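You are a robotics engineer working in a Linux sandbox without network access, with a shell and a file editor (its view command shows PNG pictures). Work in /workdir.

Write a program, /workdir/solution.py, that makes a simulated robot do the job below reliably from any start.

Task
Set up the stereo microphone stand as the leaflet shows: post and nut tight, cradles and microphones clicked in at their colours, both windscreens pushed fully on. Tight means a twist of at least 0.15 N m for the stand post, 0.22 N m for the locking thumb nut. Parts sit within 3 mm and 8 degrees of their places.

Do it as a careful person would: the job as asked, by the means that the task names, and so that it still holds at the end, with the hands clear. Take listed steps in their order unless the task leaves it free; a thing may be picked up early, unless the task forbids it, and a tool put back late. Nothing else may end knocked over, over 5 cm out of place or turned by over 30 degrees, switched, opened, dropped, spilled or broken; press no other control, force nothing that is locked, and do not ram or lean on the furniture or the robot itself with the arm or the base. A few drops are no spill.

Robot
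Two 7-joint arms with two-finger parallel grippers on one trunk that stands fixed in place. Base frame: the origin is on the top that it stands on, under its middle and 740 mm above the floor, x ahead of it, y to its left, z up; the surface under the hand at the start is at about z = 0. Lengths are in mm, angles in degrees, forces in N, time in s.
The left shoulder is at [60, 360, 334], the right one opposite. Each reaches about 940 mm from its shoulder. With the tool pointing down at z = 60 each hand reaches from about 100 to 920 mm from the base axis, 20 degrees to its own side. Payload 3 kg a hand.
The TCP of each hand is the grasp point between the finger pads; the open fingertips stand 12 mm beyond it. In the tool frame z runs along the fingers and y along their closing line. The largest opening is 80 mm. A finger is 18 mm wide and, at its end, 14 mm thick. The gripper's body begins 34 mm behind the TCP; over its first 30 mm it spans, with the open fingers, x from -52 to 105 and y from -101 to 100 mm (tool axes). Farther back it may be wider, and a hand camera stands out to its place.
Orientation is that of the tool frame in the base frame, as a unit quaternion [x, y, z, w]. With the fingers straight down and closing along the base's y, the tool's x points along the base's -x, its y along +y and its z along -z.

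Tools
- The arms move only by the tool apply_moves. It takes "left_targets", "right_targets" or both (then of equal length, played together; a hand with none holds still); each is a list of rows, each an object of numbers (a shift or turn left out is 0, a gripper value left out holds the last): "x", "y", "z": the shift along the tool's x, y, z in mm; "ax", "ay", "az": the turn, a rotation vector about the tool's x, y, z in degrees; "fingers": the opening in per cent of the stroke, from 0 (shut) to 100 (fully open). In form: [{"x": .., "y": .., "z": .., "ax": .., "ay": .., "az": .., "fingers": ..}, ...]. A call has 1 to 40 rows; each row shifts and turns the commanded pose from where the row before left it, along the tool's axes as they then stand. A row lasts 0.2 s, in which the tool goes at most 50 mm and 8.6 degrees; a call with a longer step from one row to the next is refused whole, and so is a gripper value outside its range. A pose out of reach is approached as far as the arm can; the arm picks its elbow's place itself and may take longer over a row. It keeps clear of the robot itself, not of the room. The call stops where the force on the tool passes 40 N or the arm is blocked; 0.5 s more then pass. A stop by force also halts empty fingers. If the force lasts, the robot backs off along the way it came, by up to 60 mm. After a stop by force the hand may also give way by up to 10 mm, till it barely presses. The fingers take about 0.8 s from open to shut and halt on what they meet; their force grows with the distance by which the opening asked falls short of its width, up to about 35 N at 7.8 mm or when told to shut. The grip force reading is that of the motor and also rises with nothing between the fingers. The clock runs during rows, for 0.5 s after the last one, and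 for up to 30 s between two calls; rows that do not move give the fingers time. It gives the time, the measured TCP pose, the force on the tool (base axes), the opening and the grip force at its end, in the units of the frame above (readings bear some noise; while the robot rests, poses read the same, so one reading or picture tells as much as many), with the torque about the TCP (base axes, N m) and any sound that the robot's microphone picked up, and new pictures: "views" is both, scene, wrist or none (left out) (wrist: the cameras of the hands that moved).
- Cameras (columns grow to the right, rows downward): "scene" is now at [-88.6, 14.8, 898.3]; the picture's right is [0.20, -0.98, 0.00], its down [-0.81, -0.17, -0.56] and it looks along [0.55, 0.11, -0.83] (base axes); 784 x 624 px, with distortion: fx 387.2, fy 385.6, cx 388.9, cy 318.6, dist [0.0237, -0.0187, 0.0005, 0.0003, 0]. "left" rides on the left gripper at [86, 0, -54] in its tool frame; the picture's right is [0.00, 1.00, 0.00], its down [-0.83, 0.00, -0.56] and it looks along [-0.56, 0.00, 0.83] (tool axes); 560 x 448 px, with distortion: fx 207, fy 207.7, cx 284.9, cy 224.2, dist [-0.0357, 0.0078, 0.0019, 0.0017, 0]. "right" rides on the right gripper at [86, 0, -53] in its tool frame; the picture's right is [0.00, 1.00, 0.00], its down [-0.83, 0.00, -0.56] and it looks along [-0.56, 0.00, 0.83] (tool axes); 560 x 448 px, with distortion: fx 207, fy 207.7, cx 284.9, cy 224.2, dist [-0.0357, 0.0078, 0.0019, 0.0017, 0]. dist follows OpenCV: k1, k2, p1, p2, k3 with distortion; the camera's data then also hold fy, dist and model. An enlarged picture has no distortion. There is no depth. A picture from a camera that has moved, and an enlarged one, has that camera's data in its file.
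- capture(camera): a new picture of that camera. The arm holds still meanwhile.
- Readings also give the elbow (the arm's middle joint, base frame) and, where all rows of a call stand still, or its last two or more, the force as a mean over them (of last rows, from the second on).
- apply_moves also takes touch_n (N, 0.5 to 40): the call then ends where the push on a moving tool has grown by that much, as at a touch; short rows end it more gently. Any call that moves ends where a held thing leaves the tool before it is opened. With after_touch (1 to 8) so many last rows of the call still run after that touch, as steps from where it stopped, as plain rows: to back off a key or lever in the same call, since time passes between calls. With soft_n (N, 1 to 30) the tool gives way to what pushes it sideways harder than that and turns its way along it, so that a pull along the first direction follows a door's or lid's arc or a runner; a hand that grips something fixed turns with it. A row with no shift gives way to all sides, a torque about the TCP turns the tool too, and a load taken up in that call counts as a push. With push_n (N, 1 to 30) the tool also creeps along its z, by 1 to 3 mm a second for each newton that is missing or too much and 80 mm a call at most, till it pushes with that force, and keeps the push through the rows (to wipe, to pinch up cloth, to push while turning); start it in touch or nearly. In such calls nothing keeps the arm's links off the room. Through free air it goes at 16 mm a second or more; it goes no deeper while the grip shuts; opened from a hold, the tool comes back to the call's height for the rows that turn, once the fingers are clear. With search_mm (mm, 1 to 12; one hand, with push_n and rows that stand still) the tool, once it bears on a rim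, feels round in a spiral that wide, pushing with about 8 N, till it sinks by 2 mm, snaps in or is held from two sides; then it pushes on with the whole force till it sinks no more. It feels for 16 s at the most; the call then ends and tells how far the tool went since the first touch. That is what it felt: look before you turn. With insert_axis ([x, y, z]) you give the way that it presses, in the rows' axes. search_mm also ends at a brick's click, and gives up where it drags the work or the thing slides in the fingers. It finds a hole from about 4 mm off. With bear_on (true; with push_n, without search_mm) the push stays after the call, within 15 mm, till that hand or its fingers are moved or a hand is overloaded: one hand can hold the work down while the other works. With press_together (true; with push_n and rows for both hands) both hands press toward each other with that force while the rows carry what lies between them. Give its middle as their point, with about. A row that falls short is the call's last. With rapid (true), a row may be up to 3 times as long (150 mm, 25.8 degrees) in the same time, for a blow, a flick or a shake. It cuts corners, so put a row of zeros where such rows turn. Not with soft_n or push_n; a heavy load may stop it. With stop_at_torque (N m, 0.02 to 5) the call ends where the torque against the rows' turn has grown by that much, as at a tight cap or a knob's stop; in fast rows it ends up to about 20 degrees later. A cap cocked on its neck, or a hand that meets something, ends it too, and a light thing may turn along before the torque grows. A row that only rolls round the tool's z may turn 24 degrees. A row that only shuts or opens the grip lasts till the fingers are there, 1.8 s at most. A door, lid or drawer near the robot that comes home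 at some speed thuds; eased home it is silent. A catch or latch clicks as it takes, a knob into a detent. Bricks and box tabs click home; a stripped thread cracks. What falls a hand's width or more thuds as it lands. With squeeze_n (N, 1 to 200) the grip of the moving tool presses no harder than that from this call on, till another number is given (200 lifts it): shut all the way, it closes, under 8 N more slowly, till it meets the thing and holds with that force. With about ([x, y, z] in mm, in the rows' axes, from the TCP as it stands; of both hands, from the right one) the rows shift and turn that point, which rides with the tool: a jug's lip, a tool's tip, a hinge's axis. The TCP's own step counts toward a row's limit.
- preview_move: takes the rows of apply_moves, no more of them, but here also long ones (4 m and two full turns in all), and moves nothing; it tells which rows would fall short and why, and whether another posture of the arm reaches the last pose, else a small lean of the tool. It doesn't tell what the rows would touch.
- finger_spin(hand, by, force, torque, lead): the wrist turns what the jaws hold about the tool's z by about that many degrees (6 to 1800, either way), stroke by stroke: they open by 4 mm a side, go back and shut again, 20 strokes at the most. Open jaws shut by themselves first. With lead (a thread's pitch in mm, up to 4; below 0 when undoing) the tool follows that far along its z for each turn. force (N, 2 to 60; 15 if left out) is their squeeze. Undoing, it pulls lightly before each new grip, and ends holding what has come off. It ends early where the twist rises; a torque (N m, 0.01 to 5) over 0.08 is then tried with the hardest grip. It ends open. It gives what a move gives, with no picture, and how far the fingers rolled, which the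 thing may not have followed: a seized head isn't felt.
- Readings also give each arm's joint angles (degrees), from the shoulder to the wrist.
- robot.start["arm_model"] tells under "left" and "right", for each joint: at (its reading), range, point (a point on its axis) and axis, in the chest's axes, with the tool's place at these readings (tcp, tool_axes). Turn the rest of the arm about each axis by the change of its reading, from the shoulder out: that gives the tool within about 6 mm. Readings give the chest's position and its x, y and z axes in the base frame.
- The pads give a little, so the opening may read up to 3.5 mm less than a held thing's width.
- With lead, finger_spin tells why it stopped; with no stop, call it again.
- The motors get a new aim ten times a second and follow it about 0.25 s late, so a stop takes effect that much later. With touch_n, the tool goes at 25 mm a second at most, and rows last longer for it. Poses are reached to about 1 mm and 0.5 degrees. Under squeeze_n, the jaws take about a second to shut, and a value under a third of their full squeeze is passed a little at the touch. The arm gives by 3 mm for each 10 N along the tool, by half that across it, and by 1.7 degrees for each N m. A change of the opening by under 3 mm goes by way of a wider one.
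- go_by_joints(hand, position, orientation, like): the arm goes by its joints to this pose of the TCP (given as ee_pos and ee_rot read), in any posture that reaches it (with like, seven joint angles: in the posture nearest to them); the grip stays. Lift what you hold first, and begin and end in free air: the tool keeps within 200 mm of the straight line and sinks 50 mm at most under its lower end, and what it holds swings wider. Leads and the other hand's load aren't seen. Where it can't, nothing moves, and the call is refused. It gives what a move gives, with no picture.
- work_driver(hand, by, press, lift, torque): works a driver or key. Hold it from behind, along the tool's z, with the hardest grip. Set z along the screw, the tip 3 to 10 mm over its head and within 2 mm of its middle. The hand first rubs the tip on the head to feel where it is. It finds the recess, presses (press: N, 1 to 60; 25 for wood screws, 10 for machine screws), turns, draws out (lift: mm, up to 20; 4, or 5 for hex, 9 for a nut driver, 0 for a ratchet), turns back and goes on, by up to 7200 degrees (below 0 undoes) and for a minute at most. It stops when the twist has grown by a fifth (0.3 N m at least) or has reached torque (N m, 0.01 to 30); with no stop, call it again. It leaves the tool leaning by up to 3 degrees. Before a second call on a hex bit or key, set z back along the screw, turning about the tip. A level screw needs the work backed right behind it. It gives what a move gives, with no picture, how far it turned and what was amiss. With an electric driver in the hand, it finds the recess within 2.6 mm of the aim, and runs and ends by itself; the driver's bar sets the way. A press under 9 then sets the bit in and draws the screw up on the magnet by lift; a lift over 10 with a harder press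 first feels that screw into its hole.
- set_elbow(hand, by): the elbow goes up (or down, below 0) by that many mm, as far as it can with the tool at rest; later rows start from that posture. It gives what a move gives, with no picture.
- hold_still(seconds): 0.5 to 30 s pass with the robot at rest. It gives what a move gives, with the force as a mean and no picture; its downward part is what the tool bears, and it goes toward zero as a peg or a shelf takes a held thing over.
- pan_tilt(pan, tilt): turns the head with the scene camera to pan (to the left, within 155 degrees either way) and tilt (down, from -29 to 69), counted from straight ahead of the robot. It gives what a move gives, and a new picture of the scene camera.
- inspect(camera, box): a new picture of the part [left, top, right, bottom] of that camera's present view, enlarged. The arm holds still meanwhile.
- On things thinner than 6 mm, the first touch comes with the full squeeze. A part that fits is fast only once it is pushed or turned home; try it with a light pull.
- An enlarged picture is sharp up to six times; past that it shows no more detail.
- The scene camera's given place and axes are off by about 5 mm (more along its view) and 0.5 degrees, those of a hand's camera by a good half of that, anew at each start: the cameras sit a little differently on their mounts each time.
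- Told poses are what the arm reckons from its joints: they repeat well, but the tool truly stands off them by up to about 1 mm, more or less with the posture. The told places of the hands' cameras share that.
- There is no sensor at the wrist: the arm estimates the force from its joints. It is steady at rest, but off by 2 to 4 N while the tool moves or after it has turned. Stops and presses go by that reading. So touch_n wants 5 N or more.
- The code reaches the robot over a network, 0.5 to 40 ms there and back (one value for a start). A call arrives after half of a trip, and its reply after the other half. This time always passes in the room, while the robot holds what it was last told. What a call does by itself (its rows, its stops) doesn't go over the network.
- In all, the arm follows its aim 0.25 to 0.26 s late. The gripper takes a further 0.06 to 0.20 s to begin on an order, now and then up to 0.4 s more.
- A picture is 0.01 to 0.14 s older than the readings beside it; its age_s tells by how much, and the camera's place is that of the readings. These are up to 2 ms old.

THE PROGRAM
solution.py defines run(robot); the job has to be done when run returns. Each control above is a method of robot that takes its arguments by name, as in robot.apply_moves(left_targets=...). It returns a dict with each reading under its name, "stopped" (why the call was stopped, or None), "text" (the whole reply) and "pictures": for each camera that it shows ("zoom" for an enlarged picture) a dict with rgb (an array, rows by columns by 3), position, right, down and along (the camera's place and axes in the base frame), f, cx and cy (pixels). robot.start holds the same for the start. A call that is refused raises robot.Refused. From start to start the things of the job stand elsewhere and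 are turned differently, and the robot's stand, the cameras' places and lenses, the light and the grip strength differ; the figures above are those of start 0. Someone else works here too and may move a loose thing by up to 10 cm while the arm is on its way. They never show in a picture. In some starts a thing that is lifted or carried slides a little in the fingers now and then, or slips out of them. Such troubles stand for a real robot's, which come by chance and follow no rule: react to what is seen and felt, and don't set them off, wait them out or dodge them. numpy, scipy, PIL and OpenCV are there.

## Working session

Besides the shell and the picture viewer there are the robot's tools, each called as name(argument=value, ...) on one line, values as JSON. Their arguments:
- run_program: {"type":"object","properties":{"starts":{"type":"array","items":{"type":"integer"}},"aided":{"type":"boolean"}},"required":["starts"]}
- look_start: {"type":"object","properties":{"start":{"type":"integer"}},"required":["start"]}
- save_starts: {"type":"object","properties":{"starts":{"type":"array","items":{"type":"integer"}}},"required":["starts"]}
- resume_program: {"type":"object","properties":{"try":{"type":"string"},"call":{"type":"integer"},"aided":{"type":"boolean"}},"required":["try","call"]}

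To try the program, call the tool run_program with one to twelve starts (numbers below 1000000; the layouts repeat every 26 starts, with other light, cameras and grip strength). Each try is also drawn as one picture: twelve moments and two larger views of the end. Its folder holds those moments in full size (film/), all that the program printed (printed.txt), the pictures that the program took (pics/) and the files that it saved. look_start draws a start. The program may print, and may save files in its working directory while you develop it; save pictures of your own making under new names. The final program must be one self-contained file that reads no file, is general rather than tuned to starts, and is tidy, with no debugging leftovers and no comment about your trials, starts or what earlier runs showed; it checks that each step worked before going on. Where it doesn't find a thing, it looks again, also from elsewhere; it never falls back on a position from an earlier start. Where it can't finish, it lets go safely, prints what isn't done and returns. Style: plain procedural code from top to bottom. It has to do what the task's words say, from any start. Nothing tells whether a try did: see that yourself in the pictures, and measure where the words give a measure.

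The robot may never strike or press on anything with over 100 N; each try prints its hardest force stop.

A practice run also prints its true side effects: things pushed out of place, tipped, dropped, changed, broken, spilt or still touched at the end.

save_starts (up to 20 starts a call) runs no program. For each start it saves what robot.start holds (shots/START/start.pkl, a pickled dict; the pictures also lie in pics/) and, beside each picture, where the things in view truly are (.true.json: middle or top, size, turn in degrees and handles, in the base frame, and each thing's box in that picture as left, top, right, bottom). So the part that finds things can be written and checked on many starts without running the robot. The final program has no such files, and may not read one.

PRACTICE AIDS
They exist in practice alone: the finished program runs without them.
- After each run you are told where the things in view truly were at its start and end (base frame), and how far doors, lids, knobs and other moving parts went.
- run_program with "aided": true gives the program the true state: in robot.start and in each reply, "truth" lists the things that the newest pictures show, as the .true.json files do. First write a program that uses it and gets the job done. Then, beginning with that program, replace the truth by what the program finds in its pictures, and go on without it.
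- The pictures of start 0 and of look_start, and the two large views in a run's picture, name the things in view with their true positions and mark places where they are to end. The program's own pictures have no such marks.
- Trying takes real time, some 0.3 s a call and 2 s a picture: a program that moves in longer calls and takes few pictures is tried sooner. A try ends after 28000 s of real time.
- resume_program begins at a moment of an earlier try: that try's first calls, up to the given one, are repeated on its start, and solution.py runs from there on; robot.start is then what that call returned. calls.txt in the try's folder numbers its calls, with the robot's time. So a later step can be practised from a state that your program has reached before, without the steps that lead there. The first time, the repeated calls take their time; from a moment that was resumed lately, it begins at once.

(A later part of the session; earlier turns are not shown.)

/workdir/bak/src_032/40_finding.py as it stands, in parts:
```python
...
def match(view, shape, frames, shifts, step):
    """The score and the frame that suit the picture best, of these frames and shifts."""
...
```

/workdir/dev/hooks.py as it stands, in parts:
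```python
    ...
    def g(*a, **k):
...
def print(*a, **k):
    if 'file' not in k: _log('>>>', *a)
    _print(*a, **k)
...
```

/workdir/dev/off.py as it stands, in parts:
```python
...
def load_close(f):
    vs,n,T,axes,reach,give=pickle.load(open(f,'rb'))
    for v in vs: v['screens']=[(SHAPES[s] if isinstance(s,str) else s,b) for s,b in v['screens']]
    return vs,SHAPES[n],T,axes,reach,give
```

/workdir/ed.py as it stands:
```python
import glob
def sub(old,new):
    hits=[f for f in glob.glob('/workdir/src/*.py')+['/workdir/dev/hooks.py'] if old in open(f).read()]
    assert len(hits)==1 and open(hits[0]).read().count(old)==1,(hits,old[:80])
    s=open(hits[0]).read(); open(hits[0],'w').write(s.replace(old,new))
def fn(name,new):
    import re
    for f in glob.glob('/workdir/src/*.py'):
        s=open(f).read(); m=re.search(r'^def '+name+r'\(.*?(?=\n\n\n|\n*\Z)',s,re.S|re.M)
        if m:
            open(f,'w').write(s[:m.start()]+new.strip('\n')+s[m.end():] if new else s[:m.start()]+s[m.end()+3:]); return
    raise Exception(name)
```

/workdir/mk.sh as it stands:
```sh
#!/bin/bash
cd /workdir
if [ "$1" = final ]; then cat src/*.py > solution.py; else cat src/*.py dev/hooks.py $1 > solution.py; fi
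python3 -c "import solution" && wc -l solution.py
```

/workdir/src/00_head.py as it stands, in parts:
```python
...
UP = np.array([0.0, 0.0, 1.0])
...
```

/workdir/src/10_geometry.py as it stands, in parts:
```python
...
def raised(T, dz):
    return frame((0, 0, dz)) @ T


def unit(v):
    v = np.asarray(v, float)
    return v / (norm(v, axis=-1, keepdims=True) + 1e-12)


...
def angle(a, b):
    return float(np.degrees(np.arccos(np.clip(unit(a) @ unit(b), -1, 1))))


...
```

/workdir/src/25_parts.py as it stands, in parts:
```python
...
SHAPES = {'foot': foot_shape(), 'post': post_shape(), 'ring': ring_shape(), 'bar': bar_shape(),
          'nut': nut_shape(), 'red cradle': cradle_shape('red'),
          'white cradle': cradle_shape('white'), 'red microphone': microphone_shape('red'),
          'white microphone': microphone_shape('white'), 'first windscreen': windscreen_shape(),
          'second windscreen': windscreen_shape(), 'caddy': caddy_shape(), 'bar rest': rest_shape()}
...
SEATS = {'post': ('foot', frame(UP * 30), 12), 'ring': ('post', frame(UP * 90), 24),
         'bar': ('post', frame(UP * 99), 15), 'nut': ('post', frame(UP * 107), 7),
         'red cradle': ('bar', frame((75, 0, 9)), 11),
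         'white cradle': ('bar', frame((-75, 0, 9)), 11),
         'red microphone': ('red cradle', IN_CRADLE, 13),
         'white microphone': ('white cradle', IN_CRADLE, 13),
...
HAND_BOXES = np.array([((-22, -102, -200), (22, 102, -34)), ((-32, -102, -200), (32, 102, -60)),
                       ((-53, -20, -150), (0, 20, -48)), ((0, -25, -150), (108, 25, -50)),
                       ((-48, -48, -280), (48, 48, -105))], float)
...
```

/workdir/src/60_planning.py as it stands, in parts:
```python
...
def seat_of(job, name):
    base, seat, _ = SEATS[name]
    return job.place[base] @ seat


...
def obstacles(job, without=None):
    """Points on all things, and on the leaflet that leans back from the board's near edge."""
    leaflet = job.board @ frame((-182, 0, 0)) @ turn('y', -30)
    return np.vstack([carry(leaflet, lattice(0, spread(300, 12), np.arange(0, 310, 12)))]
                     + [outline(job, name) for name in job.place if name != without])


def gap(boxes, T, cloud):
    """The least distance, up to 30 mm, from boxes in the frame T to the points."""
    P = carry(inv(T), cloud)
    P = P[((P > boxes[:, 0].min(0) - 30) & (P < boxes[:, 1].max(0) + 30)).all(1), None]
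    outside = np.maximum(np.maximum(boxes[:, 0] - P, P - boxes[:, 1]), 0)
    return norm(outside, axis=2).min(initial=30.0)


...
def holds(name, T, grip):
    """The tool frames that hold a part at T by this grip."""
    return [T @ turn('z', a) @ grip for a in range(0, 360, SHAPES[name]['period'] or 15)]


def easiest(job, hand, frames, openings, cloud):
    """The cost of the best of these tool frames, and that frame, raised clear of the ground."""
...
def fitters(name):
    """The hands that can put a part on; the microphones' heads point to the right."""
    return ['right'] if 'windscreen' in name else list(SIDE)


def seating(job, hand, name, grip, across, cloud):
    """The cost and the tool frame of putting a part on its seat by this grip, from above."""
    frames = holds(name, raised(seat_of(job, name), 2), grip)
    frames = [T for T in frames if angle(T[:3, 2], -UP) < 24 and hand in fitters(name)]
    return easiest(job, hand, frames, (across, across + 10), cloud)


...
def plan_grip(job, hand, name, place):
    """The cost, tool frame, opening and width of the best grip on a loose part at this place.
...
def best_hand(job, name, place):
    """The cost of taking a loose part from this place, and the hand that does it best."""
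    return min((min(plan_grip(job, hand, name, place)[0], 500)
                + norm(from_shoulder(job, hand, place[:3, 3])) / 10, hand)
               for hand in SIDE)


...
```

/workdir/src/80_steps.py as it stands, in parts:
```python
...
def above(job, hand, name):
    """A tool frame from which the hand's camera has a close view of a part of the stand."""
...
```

View /workdir/runs/035_start119/film.png

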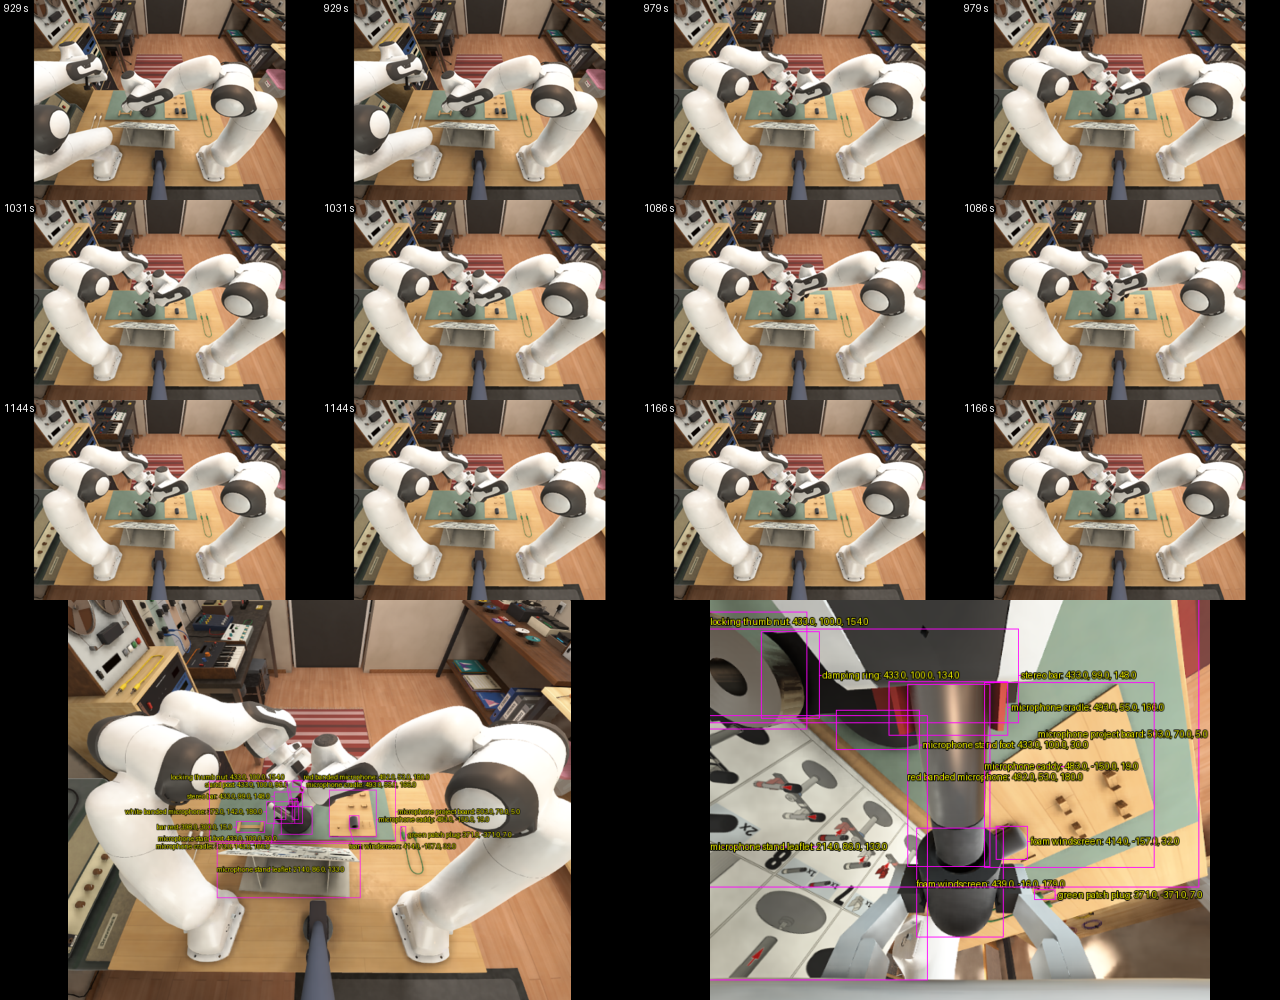

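```bash
cd /workdir && cat > dev/trel.py <<'E'
import sys,re
exec(open('/workdir/dev/off.py').read())
rows=[]
for run in sys.argv[1:]:
    L=open(f'{run}/log.txt').read().split('\n')
    tr={}
    for l in open(f'{run}/trace.txt'):
        p=l.split(); a=re.findall(r'\[([^\]]*)\]',l); m=re.search(r'yaw (\S+) lean (\S+)',l)
        tr[int(p[0])]=(p[3],np.array(a[0].split(),float),float(m[1]),float(m[2]),np.array(a[2].split(),float))
    last=None
    for l in L:
        m=re.match(r'\[(\d+) .*close (\w+) windscreen 1 \S+ \[([^\]]*)\] z\[([^\]]*)\]',l)
        if m: last=(int(m[1]),m[2],np.array(m[3].split(),float))
        m=re.match(r'\[(\d+) .*lean 7',l)
        if m: lf=tr[int(m[1])]; first=True
        m=re.match(r'\[(\d+) .*(eased|HOOK ease)',l)
        if m and last and first:
            n=int(m[1])
            vs,shape,T,axes,reach,give=load_close(f'{run}/close_{last[0]:04d}.pkl')
            mic=SHAPES[SEATS[last[1]+' windscreen'][0]]
            M=inv(next(b for s,b in vs[0]['screens'] if s is mic))
            ax=unit(M[:3,2]*(1,1,0)); sd=unit(np.cross(UP,ax))
            d=tr[n][1]-lf[1]; g=inv(axes)@T
            rows.append((round(float(d@ax),1),f"{run[5:]} {last[1][0]} side {d@sd:.1f} dz {d[2]:.1f} Rpitch {np.degrees(axes[:3,2]@ax):.1f} Rroll {np.degrees(axes[:3,2]@sd):.1f} Llean {lf[3]} micpitch {np.degrees(M[2,2]):.1f} grip {g[:3,3].round(1)} jL {lf[4][4:]} jR {tr[n][4][5:]}"))
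            last=None; first=False
for r in sorted(rows)[::-1][:44]: print(*r)
E
python3 dev/trel.py runs/031_* runs/032_start{97,98,105,108} runs/03[345]_*
```

```text
104.9 033_start119 f side 3.5 dz -14.7 Rpitch -17.3 Rroll -7.8 Llean 50.7 micpitch 0.2 grip [-30.9   2.5  19.1] jL [  53.   74. -138.] jR [ 21. -39.]
94.9 033_start115 f side -0.2 dz -19.4 Rpitch -1.3 Rroll 0.0 Llean 50.3 micpitch -0.1 grip [-25.3  -0.5   5.4] jL [  62.   50. -117.] jR [ 43. -58.]
94.2 031_start90 s side -0.9 dz -19.7 Rpitch -0.5 Rroll 0.3 Llean 50.1 micpitch -0.1 grip [-26.1   0.3   5.4] jL [  59.   62. -136.] jR [ 38. -11.]
92.3 031_start87 f side -0.7 dz -19.0 Rpitch -0.9 Rroll 0.3 Llean 50.4 micpitch 0.1 grip [-25.6  -0.3   4.6] jL [  56.   65. -130.] jR [ 39. -23.]
92.2 033_start109 s side 0.3 dz -20.1 Rpitch -1.1 Rroll -0.3 Llean 50.1 micpitch -0.4 grip [25.8 -0.3  4.4] jL [  64.   58. -137.] jR [  34. -195.]
92.0 031_start91 f side 0.2 dz -19.2 Rpitch -0.6 Rroll 0.5 Llean 49.9 micpitch 0.3 grip [-25.5  -0.1   5. ] jL [  53.   66. -128.] jR [ 43. -25.]
91.9 033_start116 f side -0.4 dz -19.3 Rpitch -0.4 Rroll -0.6 Llean 50.0 micpitch 0.2 grip [-25.7  -0.2   4.6] jL [  56.   61. -124.] jR [ 44. -34.]
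91.8 033_start119 s side 1.4 dz -22.2 Rpitch 0.6 Rroll 0.2 Llean 50.2 micpitch -1.5 grip [-25.4  -0.2   2.6] jL [  52.   69. -145.] jR [40.  8.]
91.0 033_start113 f side 0.1 dz -19.5 Rpitch -0.8 Rroll -0.3 Llean 50.3 micpitch 0.1 grip [-25.7  -0.    5.6] jL [  76.   44. -126.] jR [ 43. -54.]
90.8 031_start93 s side -0.2 dz -19.4 Rpitch -0.9 Rroll -0.1 Llean 50.0 micpitch -0.6 grip [24.1 -0.8  5.1] jL [  56.   67. -143.] jR [  37. -180.]
89.8 032_start98 s side -1.3 dz -18.7 Rpitch 0.6 Rroll -0.2 Llean 50.2 micpitch 0.2 grip [26.   0.5  5.4] jL [  59.   65. -142.] jR [  38. -183.]
89.2 034_start119 s side 0.2 dz -19.0 Rpitch 57.3 Rroll -0.0 Llean 50.1 micpitch -0.2 grip [ 0. -0.  0.] jL [  52.   70. -145.] jR [  38. -173.]
88.9 033_start119 f side 1.0 dz -20.0 Rpitch -1.2 Rroll -0.1 Llean 50.3 micpitch -0.4 grip [25.6  0.3  4.6] jL [  53.   73. -138.] jR [  37. -189.]
88.7 034_start119 s side 0.5 dz -19.4 Rpitch 57.3 Rroll 0.0 Llean 49.9 micpitch -0.2 grip [0. 0. 0.] jL [  51.   70. -145.] jR [  39. -174.]
88.7 034_start119 f side 1.8 dz -19.3 Rpitch 57.3 Rroll -0.0 Llean 50.1 micpitch -0.2 grip [-0. -0.  0.] jL [  53.   74. -139.] jR [  38. -189.]
88.3 033_start119 s side -0.2 dz -20.0 Rpitch -0.6 Rroll -0.1 Llean 49.8 micpitch -0.6 grip [25.5  0.5  4.5] jL [  50.   70. -145.] jR [  38. -172.]
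88.2 035_start119 f side 1.4 dz -19.6 Rpitch 57.3 Rroll 0.0 Llean 50.2 micpitch -0.1 grip [0. 0. 0.] jL [  53.   73. -138.] jR [  38. -190.]
84.6 031_start90 f side -0.3 dz -19.1 Rpitch -0.4 Rroll 0.2 Llean 50.2 micpitch 0.3 grip [-25.1   0.3   5.5] jL [  53.   66. -126.] jR [ 42. -27.]
83.1 033_start118 f side -0.1 dz -18.8 Rpitch -0.5 Rroll -0.2 Llean 50.0 micpitch 0.2 grip [-25.   -0.7   4.8] jL [  38.   54. -109.] jR [ 60. -43.]
79.1 032_start98 s side 1.5 dz -18.7 Rpitch 0.5 Rroll 0.5 Llean 50.1 micpitch 0.0 grip [-26.5  -0.2   4.9] jL [  58.   66. -142.] jR [40.  3.]
79.1 031_start93 f side -0.5 dz -18.4 Rpitch -0.9 Rroll -0.3 Llean 50.1 micpitch 0.5 grip [-25.1  -0.8   5.6] jL [  56.   68. -136.] jR [ 40. -12.]
78.9 033_start115 s side 0.5 dz -19.4 Rpitch -0.7 Rroll -0.5 Llean 50.2 micpitch 0.1 grip [-25.6  -0.3   4.8] jL [  76.   43. -128.] jR [ 36. -48.]
78.8 031_start88 s side -0.9 dz -18.9 Rpitch -0.4 Rroll 0.5 Llean 50.0 micpitch -0.1 grip [-26.3   0.    4.5] jL [  50.   68. -142.] jR [40. 11.]
78.7 031_start85 f side -1.4 dz -19.3 Rpitch -1.3 Rroll 0.2 Llean 50.2 micpitch 0.0 grip [-25.7  -0.2   5.4] jL [  56.   64. -127.] jR [ 45. -25.]
78.6 033_start111 s side 0.6 dz -18.9 Rpitch -1.4 Rroll 0.1 Llean 50.4 micpitch 0.1 grip [-25.7   0.    4.9] jL [  57.   62. -137.] jR [ 39. -11.]
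78.6 032_start98 f side 1.0 dz -19.7 Rpitch -0.4 Rroll -0.4 Llean 50.0 micpitch 0.1 grip [-26.1   0.3   4.7] jL [  57.   68. -135.] jR [ 38. -15.]
78.5 033_start114 f side 0.1 dz -18.4 Rpitch 0.1 Rroll 0.1 Llean 49.9 micpitch 0.3 grip [-26.2  -0.1   5.1] jL [  52.   70. -133.] jR [ 42. -16.]
78.5 033_start109 s side 0.8 dz -18.2 Rpitch -0.7 Rroll -0.1 Llean 50.2 micpitch -0.3 grip [-26.2  -0.    5.2] jL [  64.   58. -137.] jR [ 36. -14.]
78.5 031_start85 s side 0.9 dz -19.2 Rpitch -1.1 Rroll -0.2 Llean 50.0 micpitch -0.2 grip [-25.4  -0.2   5.2] jL [  61.   59. -136.] jR [41. -9.]
78.3 031_start93 s side -0.3 dz -19.1 Rpitch -0.2 Rroll -0.0 Llean 50.0 micpitch -0.1 grip [-26.8  -0.2   4.6] jL [  57.   67. -143.] jR [39.  0.]
78.2 033_start112 s side -0.3 dz -18.8 Rpitch -1.2 Rroll -0.4 Llean 50.0 micpitch 0.1 grip [-25.8  -0.5   4.5] jL [  53.   67. -141.] jR [38.  3.]
78.1 033_start109 f side 0.9 dz -19.2 Rpitch -0.8 Rroll 0.1 Llean 50.1 micpitch 0.1 grip [-26.   -0.1   5.1] jL [  58.   63. -128.] jR [ 37. -30.]
78.1 032_start108 s side -0.8 dz -19.2 Rpitch -0.8 Rroll -0.3 Llean 50.1 micpitch 0.2 grip [-26.2  -0.1   4.7] jL [  60.   60. -137.] jR [ 38. -16.]
78.0 031_start89 s side -0.9 dz -19.7 Rpitch -0.7 Rroll -0.2 Llean 50.3 micpitch 0.2 grip [-25.1  -0.3   4.5] jL [  71.   52. -129.] jR [ 36. -38.]
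77.9 031_start96 s side 0.1 dz -19.7 Rpitch -0.4 Rroll -0.3 Llean 50.1 micpitch -0.3 grip [-24.9  -0.2   5.3] jL [  73.   54. -136.] jR [ 34. -21.]
77.9 031_start92 s side 0.3 dz -19.9 Rpitch -0.2 Rroll 0.5 Llean 50.5 micpitch -0.1 grip [-25.4   0.1   4. ] jL [  67.   58. -130.] jR [ 47. -34.]
77.8 033_start116 s side -1.2 dz -18.9 Rpitch -1.0 Rroll 0.1 Llean 49.9 micpitch -0.0 grip [-25.4  -0.3   5.1] jL [  63.   56. -134.] jR [ 38. -17.]
77.8 031_start89 f side 0.2 dz -20.6 Rpitch 0.4 Rroll 0.4 Llean 50.5 micpitch 0.3 grip [-24.9  -0.3   3.8] jL [  50.   52. -114.] jR [ 44. -49.]
77.7 033_start114 s side -0.6 dz -18.8 Rpitch -1.5 Rroll 0.2 Llean 50.0 micpitch -0.2 grip [-25.6  -0.2   5.6] jL [  53.   67. -141.] jR [38.  2.]
77.6 032_start105 s side 0.4 dz -18.0 Rpitch 1.6 Rroll 0.3 Llean 50.0 micpitch 0.1 grip [-26.3   0.    5. ] jL [  66.   57. -136.] jR [ 39. -20.]
77.5 033_start110 f side 0.5 dz -19.7 Rpitch -0.5 Rroll -0.2 Llean 50.1 micpitch 0.0 grip [-25.1   0.    5.1] jL [  60.   59. -124.] jR [ 39. -36.]
77.5 031_start96 f side 0.7 dz -18.9 Rpitch -0.1 Rroll -0.1 Llean 50.2 micpitch 0.1 grip [-25.5  -0.2   4.9] jL [  61.   56. -127.] jR [ 36. -32.]
77.5 031_start86 s side -1.4 dz -19.6 Rpitch -0.4 Rroll -0.5 Llean 50.0 micpitch 0.0 grip [-25.1  -0.8   4.1] jL [  56.   65. -140.] jR [38. -1.]
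77.3 033_start117 s side -1.1 dz -17.7 Rpitch -0.6 Rroll -0.1 Llean 50.0 micpitch 0.2 grip [-25.    0.1   5.6] jL [  55.   63. -137.] jR [42. -7.]
```

```bash
cd /workdir && cp bak/src_033/*.py src/ && cat > /tmp/e2.py <<'E'
from ed import *
fn('seating','''def seating(job, hand, name, grip, across, cloud):
    """The cost and the tool frame of putting a part on its seat by this grip, from above.

    With a windscreen, the hand's camera has to stand out away from the helping hand."""
    if hand not in fitters(name) or 'windscreen' in name and grip[2, 0] < 0:
        return np.inf, None
    frames = holds(name, raised(seat_of(job, name), 2), grip)
    frames = [T for T in frames if angle(T[:3, 2], -UP) < 24]
    return easiest(job, hand, frames, (across, across + 10), cloud)
''')
E
PYTHONPATH=/workdir python3 /tmp/e2.py && awk 'length>100' src/*.py; grep -B1 -A26 -m1 "===== post" runs/033_start119/log.txt | grep -v TRUE | cut -c1-150; cat > dev/tws.py <<'E'
import sys,re
exec(open('/workdir/dev/off.py').read())
for run in sys.argv[1:]:
    seen=set(); out=run[5:]
    for l in open(f'{run}/log.txt'):
        m=re.match(r'\[(\d+) .*===== (\w+ windscreen)',l)
        if m and m[2] not in seen:
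            seen.add(m[2])
            st=pickle.load(open(f'{run}/job_{int(m[1]):04d}.pkl','rb'))
            job=SimpleNamespace(robot=SimpleNamespace(start=dict(arm_model=st.pop('arm_model'))),**st)
            if m[2] not in job.place: continue
            c,T,o,a=plan_grip(job,'right',m[2],job.place[m[2]])
            g=inv(job.place[m[2]])@T
            s,S=seating(job,'right',m[2],g,36,obstacles(job,m[2]))
            out+=f" | {c:.1f} open {o} gx {g[2,0]:.2f} lean {angle(T[:3,2],-UP):.0f} gap {gap(HAND_BOXES,T,obstacles(job,m[2])):.0f} seat {s:.1f} {best_hand(job,m[2],job.place[m[2]])[1]}"
    print(out,flush=True)
E
python3 dev/tws.py runs/031_* runs/032_start{97,98,105,108} runs/033_*
```

```text
[38 81s] ready {'scene': array([ 2.24,  0.46, -3.66]), 'right': array([-0.56,  0.06, -0.31]), 'left': array([ 0.56, -0.06,  0.68])} [ 0.    0.    0.  
[38 81s] ===== post real 423
[42 81s]   near post 0.26 [381.9 144.2   9. ] z[0. 0. 1.] xb-0.0 moved [2.9 0.3 0. ]
[42 81s]   near post 0.28 [466.5 255.7   9. ] z[ 0. -0.  1.] xb0.0 moved [0.6 0.6 0. ]
[42 81s]   near post 0.45 [ 477.9 -111.2   14. ] z[0. 0. 1.] xb0.0 moved [-6.1 -0.2  0. ]
[42 81s]   near post 0.43 [ 449.8 -107.2   14. ] z[ 0.   -0.01  1.  ] xb0.0 moved [ 4.8 -2.5  0. ]
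[42 81s]   near post 0.25 [405.5  40.2   9. ] z[-0.  0.  1.] xb-0.0 moved [ 2.4  1.2 -0. ]
[42 81s]   near post 0.40 [ 492.1 -112.9   14. ] z[-0. -0.  1.] xb-0.0 moved [ 8.1 -2.  -0. ]
[42 81s]   near post 0.38 [ 446.4 -106.7   14. ] z[ 0.   -0.01  1.  ] xb0.0 moved [ 1.4 -2.1  0. ]
[42 81s]   near post 0.20 [492.  -87.3  14. ] z[-0.  0.  1.] xb-0.0 moved [-1.  -0.2 -0. ]
[42 81s]   afresh post [391.9 -89.8  14. ] z[-0. -0.  1.] xb0.0 [0.92, 0.92, 0.45, 0.43, 0.4] 1.4s
[42 81s]   afresh ring [639.5  16.3   9. ] z[0. 0. 1.] xb0.0 [0.99, 0.99] 0.1s
[42 81s]   near bar 0.27 [452.4 263.2  21. ] z[0. 0. 1.] xb15.1 moved [-0.2 -0.4 -0. ]
[42 81s]   afresh bar [398.  299.1  21. ] z[0. 0. 1.] xb89.8 [0.87, 0.27] 9.8s
[42 81s]   near nut 0.25 [479.  413.3   9. ] z[-0. -0.  1.] xb0.0 moved [ 1.  -0.7 -0. ]
[42 81s]   near nut 0.27 [393.2 142.5   9. ] z[-0.  0.  1.] xb-0.0 moved [-6.8 -7.5 -0. ]
[42 81s]   near nut 0.00 [445.  99.   9.] z[0. 0. 1.] xb0.0 moved [0. 0. 0.]
[42 81s]   near nut 0.00 [451. 102.   9.] z[0. 0. 1.] xb0.0 moved [0. 0. 0.]
[42 81s]   near nut 0.23 [402.9  50.2   9. ] z[ 0. -0.  1.] xb0.0 moved [-0.1 -0.8 -0. ]
[42 81s]   near nut 0.33 [ 391.5 -214.4   14. ] z[0. 0. 1.] xb0.0 moved [0.5 1.6 0. ]
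[42 81s]   near nut 0.34 [ 391.6 -156.3   14. ] z[ 0. -0.  1.] xb-0.0 moved [ 0.6 -3.3 -0. ]
[42 81s]   near nut 0.26 [ 586.  -131.3   14. ] z[-0. -0.  1.] xb0.0 moved [ 0.  -2.3  0. ]
[42 81s]   near nut 0.38 [ 462.7 -263.6    9. ] z[-0.  0.  1.] xb-0.0 moved [-0.3  0.4  0. ]
[42 81s]   afresh nut [536.1 288.    9. ] z[0. 0. 1.] xb0.0 [0.92, 0.92, 0.91, 0.38, 0.34] 1.2s
[42 81s]   near red cradle 0.14 [652.  179.6   9. ] z[-0. -0.  1.] xb3.6 moved [-6.   5.6  0. ]
[42 81s]   near red cradle 0.18 [ 556.4 -261.8    9. ] z[-0. -0.  1.] xb3.8 moved [ 0.4 -0.8  0. ]
[42 81s]   afresh red cradle [488.2 274.2   9. ] z[0. 0. 1.] xb-89.9 [0.89, 0.88, 0.87, 0.87, 0.18] 2.2s
031_start85 | 4.9 open 45 gx 1.00 lean 0 gap 21 seat 0.4 right | 1.3 open 56 gx 1.00 lean 0 gap 30 seat 0.4 right
031_start86 | 5.0 open 45 gx 1.00 lean 0 gap 21 seat 0.4 right | 1.2 open 56 gx 1.00 lean 0 gap 30 seat 0.3 right
031_start87 | 5.1 open 45 gx 1.00 lean 0 gap 21 seat 0.4 right | 1.4 open 56 gx 1.00 lean 0 gap 30 seat 0.3 right
031_start88 | 4.9 open 45 gx 1.00 lean 0 gap 21 seat 0.3 right | 1.2 open 56 gx 1.00 lean 0 gap 30 seat 0.2 right
031_start89 | 5.7 open 45 gx 1.00 lean 0 gap 21 seat 0.5 right | 1.8 open 56 gx 1.00 lean 0 gap 30 seat 0.5 right
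031_start90 | 5.1 open 45 gx 1.00 lean 0 gap 21 seat 0.4 right | 1.5 open 56 gx 1.00 lean 0 gap 30 seat 0.3 right
031_start91 | 5.1 open 45 gx 1.00 lean 0 gap 21 seat 0.4 right | 1.3 open 56 gx 1.00 lean 0 gap 30 seat 0.4 right
031_start92 | 4.6 open 45 gx 1.00 lean 0 gap 21 seat 0.5 right | 1.6 open 56 gx 1.00 lean 0 gap 30 seat 0.5 right
031_start93 | 4.7 open 45 gx 1.00 lean 0 gap 21 seat 0.4 right | 1.5 open 56 gx 1.00 lean 0 gap 30 seat 0.3 right
031_start94 | 5.5 open 45 gx 1.00 lean 0 gap 21 seat 0.5 right | 1.6 open 56 gx 1.00 lean 0 gap 30 seat 0.4 right
031_start95 | 5.5 open 45 gx 1.00 lean 0 gap 21 seat 0.5 right | 1.6 open 56 gx 1.00 lean 0 gap 30 seat 0.4 right
031_start96 | 7.8 open 45 gx 1.00 lean 0 gap 21 seat 0.4 right | 1.6 open 56 gx 1.00 lean 0 gap 30 seat 0.3 right
032_start97 | 5.3 open 45 gx 1.00 lean 0 gap 21 seat 0.5 right | 1.6 open 56 gx 1.00 lean 0 gap 30 seat 0.4 right
032_start98 | 4.9 open 45 gx 1.00 lean 1 gap 21 seat 0.4 right | 1.2 open 56 gx 1.00 lean 0 gap 30 seat 0.3 right
032_start105 | 4.7 open 45 gx 1.00 lean 0 gap 21 seat 0.4 right | 1.7 open 56 gx 1.00 lean 0 gap 30 seat 0.6 right
032_start108 | 4.6 open 45 gx 1.00 lean 0 gap 21 seat 0.4 right | 1.6 open 56 gx 1.00 lean 0 gap 30 seat 0.3 right
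033_start109 | 5.6 open 45 gx 1.00 lean 0 gap 21 seat 0.4 right | 1.7 open 56 gx 1.00 lean 0 gap 30 seat 0.3 right
033_start110 | 5.7 open 45 gx 1.00 lean 0 gap 21 seat 0.4 right | 1.7 open 56 gx 1.00 lean 0 gap 30 seat 0.4 right
033_start111 | 4.9 open 45 gx 1.00 lean 0 gap 21 seat 0.4 right | 1.2 open 56 gx 1.00 lean 0 gap 30 seat 0.3 right
033_start112 | 4.9 open 45 gx 1.00 lean 0 gap 21 seat 0.4 right | 1.2 open 56 gx 1.00 lean 0 gap 30 seat 0.3 right
033_start113 | 4.9 open 45 gx 1.00 lean 0 gap 21 seat 0.5 right | 1.8 open 56 gx 1.00 lean 0 gap 30 seat 0.5 right
033_start114 | 4.9 open 45 gx 1.00 lean 0 gap 21 seat 0.3 right | 1.2 open 56 gx 1.00 lean 0 gap 30 seat 0.3 right
033_start115 | 5.8 open 45 gx 1.00 lean 0 gap 21 seat 0.5 right | 1.7 open 56 gx 1.00 lean 0 gap 30 seat 0.5 right
033_start116 | 5.3 open 45 gx 1.00 lean 0 gap 21 seat 0.4 right | 1.5 open 56 gx 1.00 lean 0 gap 30 seat 0.4 right
033_start117 | 4.8 open 45 gx 1.00 lean 0 gap 21 seat 0.4 right | 1.5 open 56 gx 1.00 lean 0 gap 30 seat 0.4 right
033_start118 | 4.8 open 45 gx 1.00 lean 0 gap 21 seat 0.5 right | 1.6 open 56 gx 1.00 lean 0 gap 30 seat 0.5 right
033_start119 | 4.9 open 45 gx 1.00 lean 0 gap 21 seat 0.3 right | 1.4 open 56 gx 1.00 lean 0 gap 26 seat 0.3 right
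033_start120 | 5.1 open 45 gx 1.00 lean 0 gap 21 seat 0.5 right | 2.1 open 56 gx 1.00 lean 0 gap 30 seat 0.4 right
```

```bash
cd /workdir && awk '/===== post/{f=1} /===== ring/{f=0} f' runs/033_start119/log.txt | grep -E "TRUE|plan|closed|>>>|!|near post 0\.[6-9]" | cut -c1-230; grep -E "^(4[7-9]|5[0-2]|6[5-9]|7[0-2]) " runs/033_start119/trace.txt | cut -c1-110; grep -h -B2 "slipped out" runs/03[13]_*/log.txt | grep "!" | cut -c1-220
```

```text
[42 81s]   TRUE 
[44 115s]   near post 0.83 [392.  -90.5  15.4] z[-0.  0.  1.] xb0.0 moved [ 0.1 -0.7  1.4]
[44 115s]   plan post right 0.0 [392.  -90.5  98. ] z[-0.  0. -1.] xb-135.0 (43, 23) 0.0s
[47 117s]   plan post right 0.0 [392.5 -90.3  98. ] z[ 0.  0. -1.] xb-135.0 (43, 23) 0.0s
[51 123s]   closed 22.9 [ 0.1  -0.18 -0.19  0.04 -0.11  0.08] [-0.3, -0.6, 1.0]
[53 127s]   ! apply_moves ['stopped in row 7 (right hand): the held thing left the tool; the commanded pose is now the measured one']
[53 127s] >>> Setback: the post slipped out of the fingers.
[60 135s]   TRUE post[431,19,66]/91/0
[62 140s]   near post 0.80 [429.4  19.1  10.7] z[ 0. -0.  1.] xb0.0 moved [-0.   0.2  1.7]
[62 140s]   plan post left 0.0 [429.6  19.1  93. ] z[ 0. -0. -1.] xb135.0 (43, 23) 0.0s
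[65 149s]   plan post left 0.0 [429.8  18.8  93. ] z[ 0. -0. -1.] xb135.0 (43, 23) 0.0s
[72 158s]   closed 22.9 [-0.32  0.24 -0.18 -0.19 -0.17  0.3 ] [-0.4, 0.3, -0.8]
[74 161s]   ! apply_moves ['stopped in row 4 (left hand): the held thing left the tool; the commanded pose is now the measured one']
[74 161s] >>> Setback: the post slipped out of the fingers.
[81 166s]   TRUE post[417,-35,24]/156/86 micr[521,-268,19]/-84/15
[83 200s]   near post 0.70 [423.1  20.1  20.1] z[-0.11 -0.99  0.01] xb83.9 moved [ 1.  -1.8 -4.8]
[83 200s]   near post 0.74 [422.5  21.9  25.8] z[-0.11 -0.99 -0.01] xb-96.4 moved [-0.6 -0.1 -0.2]
[83 200s]   near post 0.62 [425.2  21.6  25.4] z[-0.14 -0.99 -0.01] xb-97.0 moved [ -2.  -24.5   4.5]
[83 200s]   plan post left 62.9 [416.9 -27.8  25.3] z[ 0.    0.01 -1.  ] xb83.5 (43, 23) 0.1s
[85 210s]   plan post left 63.1 [417.7 -28.6  23.7] z[-0.01 -0.07 -1.  ] xb83.0 (43, 23) 0.1s
[89 216s]   closed 22.2 [ 0.05  0.43 -0.06 -0.08 -0.22  0.02] [-0.1, 0.4, 1.4]
[105 258s]   plan post left 40.9 [598.4 398.   25.6] z[-0.78 -0.04 -0.63] xb-177.4 (43, 23) 0.1s
[107 266s]   plan post left 38.3 [598.2 398.   25.7] z[-0.76 -0.04 -0.65] xb-177.3 (43, 23) 0.1s
[111 272s]   closed 22.2 [ 0.34  0.23 -0.19  0.07  0.03  0.17] [0.0, 1.6, 1.5]
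[127 318s]   near post 0.70 [578.4 392.3   9.6] z[0.02 0.   1.  ] xb123.8 moved [-2.4  0.6 -1. ]
[127 318s]   near post 0.69 [578.5 392.3   9.4] z[0.02 0.   1.  ] xb-0.0 moved [-0.5 -0.6  0.3]
[127 318s]   plan post left 0.0 [579.4 392.4  93. ] z[ 0.  0. -1.] xb-176.2 (43, 23) 0.0s
[130 325s]   plan post left 0.0 [579.9 392.5  93. ] z[ 0.  0. -1.] xb-176.2 (43, 23) 0.0s
[134 331s]   closed 22.7 [ 0.04 -0.1   0.22 -0.22 -0.35 -0.06] [-0.2, 1.1, 0.9]
[148 396s]   ! finger_spin ['fingers rolled: 900.0', 'strokes: 6']
[149 420s]   ! finger_spin ['fingers rolled: 149.0', 'strokes: 3', 'stopped: the twist at the wrist rose to the torque asked for']
[150 432s]   ! finger_spin ['fingers rolled: 1.0', 'strokes: 2', 'stopped: the twist at the wrist rose to the torque asked for']
[155 436s] >>> The post is on.
48 118.2 apply_ r [392.7 -90.4 153.5] yaw 44.9 lean 0.1 F [-0.8  1.9  2.6] w 42.9 0.0 j [ 16.  -1.  23. 151.  
49 120.9 apply_ r [393.3 -90.1 103.5] yaw 44.8 lean 0.1 F [-0.5 -1.   1. ] w 42.9 0.0 j [ 17.   8.  21. 151.  
50 121.8 apply_ r [393.1 -90.6  98.5] yaw 44.9 lean 0.1 F [-0.4 -0.7  1.1] w 42.9 0.1 j [ 17.   9.  20. 151.  
51 123.3 apply_ r [393.1 -90.6  98.5] yaw 44.9 lean 0.1 F [-0.3 -0.6  1. ] w 22.9 29.0 j [ 17.   9.  20. 151. 
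52 124.6 apply_ r [392.2 -90.8 163.5] yaw 45.4 lean 0.4 F [ 0.7 -1.1 -3.5] w 22.9 29.0 j [ 16.  -3.  23. 151. 
66 149.9 apply_ l [429.9  19.4 147.8] yaw -45.3 lean 0.2 F [-0.9 -0.3  0.9] w 42.9 0.0 j [ 15.  11.  27. 137. 
67 152.7 apply_ l [429.2  18.7  95.9] yaw -44.8 lean 0.3 F [-1.   0.6 -0.3] w 42.9 0.0 j [ 18.  19.  23. 136. 
68 153.6 apply_ l [429.6  18.8  91.9] yaw -44.8 lean 0.3 F [-0.5  0.2 -0.4] w 42.9 0.0 j [ 18.  20.  23. 136. 
69 154.5 apply_ l [429.7  18.8  91.9] yaw -44.8 lean 0.4 F [-0.5  0.   0.1] w 42.9 0.1 j [ 18.  20.  23. 136. 
70 155.4 apply_ l [429.7  18.8  92.5] yaw -44.8 lean 0.4 F [-1.4  0.  -0.3] w 42.9 0.1 j [ 18.  20.  23. 136. 
71 156.3 apply_ l [429.5  18.8  92.4] yaw -45.3 lean 0.3 F [-0.4  0.3 -1.2] w 42.9 0.1 j [ 18.  19.  23. 136. 
72 157.8 apply_ l [429.6  18.8  92.5] yaw -45.3 lean 0.3 F [-0.4  0.3 -0.8] w 22.9 28.9 j [ 18.  19.  23. 136.
[328 723s]   ! apply_moves ['stopped in row 3 (right hand): the held thing left the tool; the commanded pose is now the measured one']
[53 127s]   ! apply_moves ['stopped in row 7 (right hand): the held thing left the tool; the commanded pose is now the measured one']
[74 161s]   ! apply_moves ['stopped in row 4 (left hand): the held thing left the tool; the commanded pose is now the measured one']
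```

```bash
cd /workdir && cp -r src bak/src_036 && ./mk.sh final && python3 dev/mock.py 3 0.05 2>&1 | tail -2; grep -n -i -E "truth|pickle|open\(|trial|debug|TODO" solution.py; python3 -m pyflakes solution.py 2>&1 | head; md5sum solution.py
```

```text
1978 solution.py
The stand is set up.
calls 552
python3.13: No module named pyflakes
6dbdd3532ce00c11a8c7d80b5a5c590c  solution.py
```

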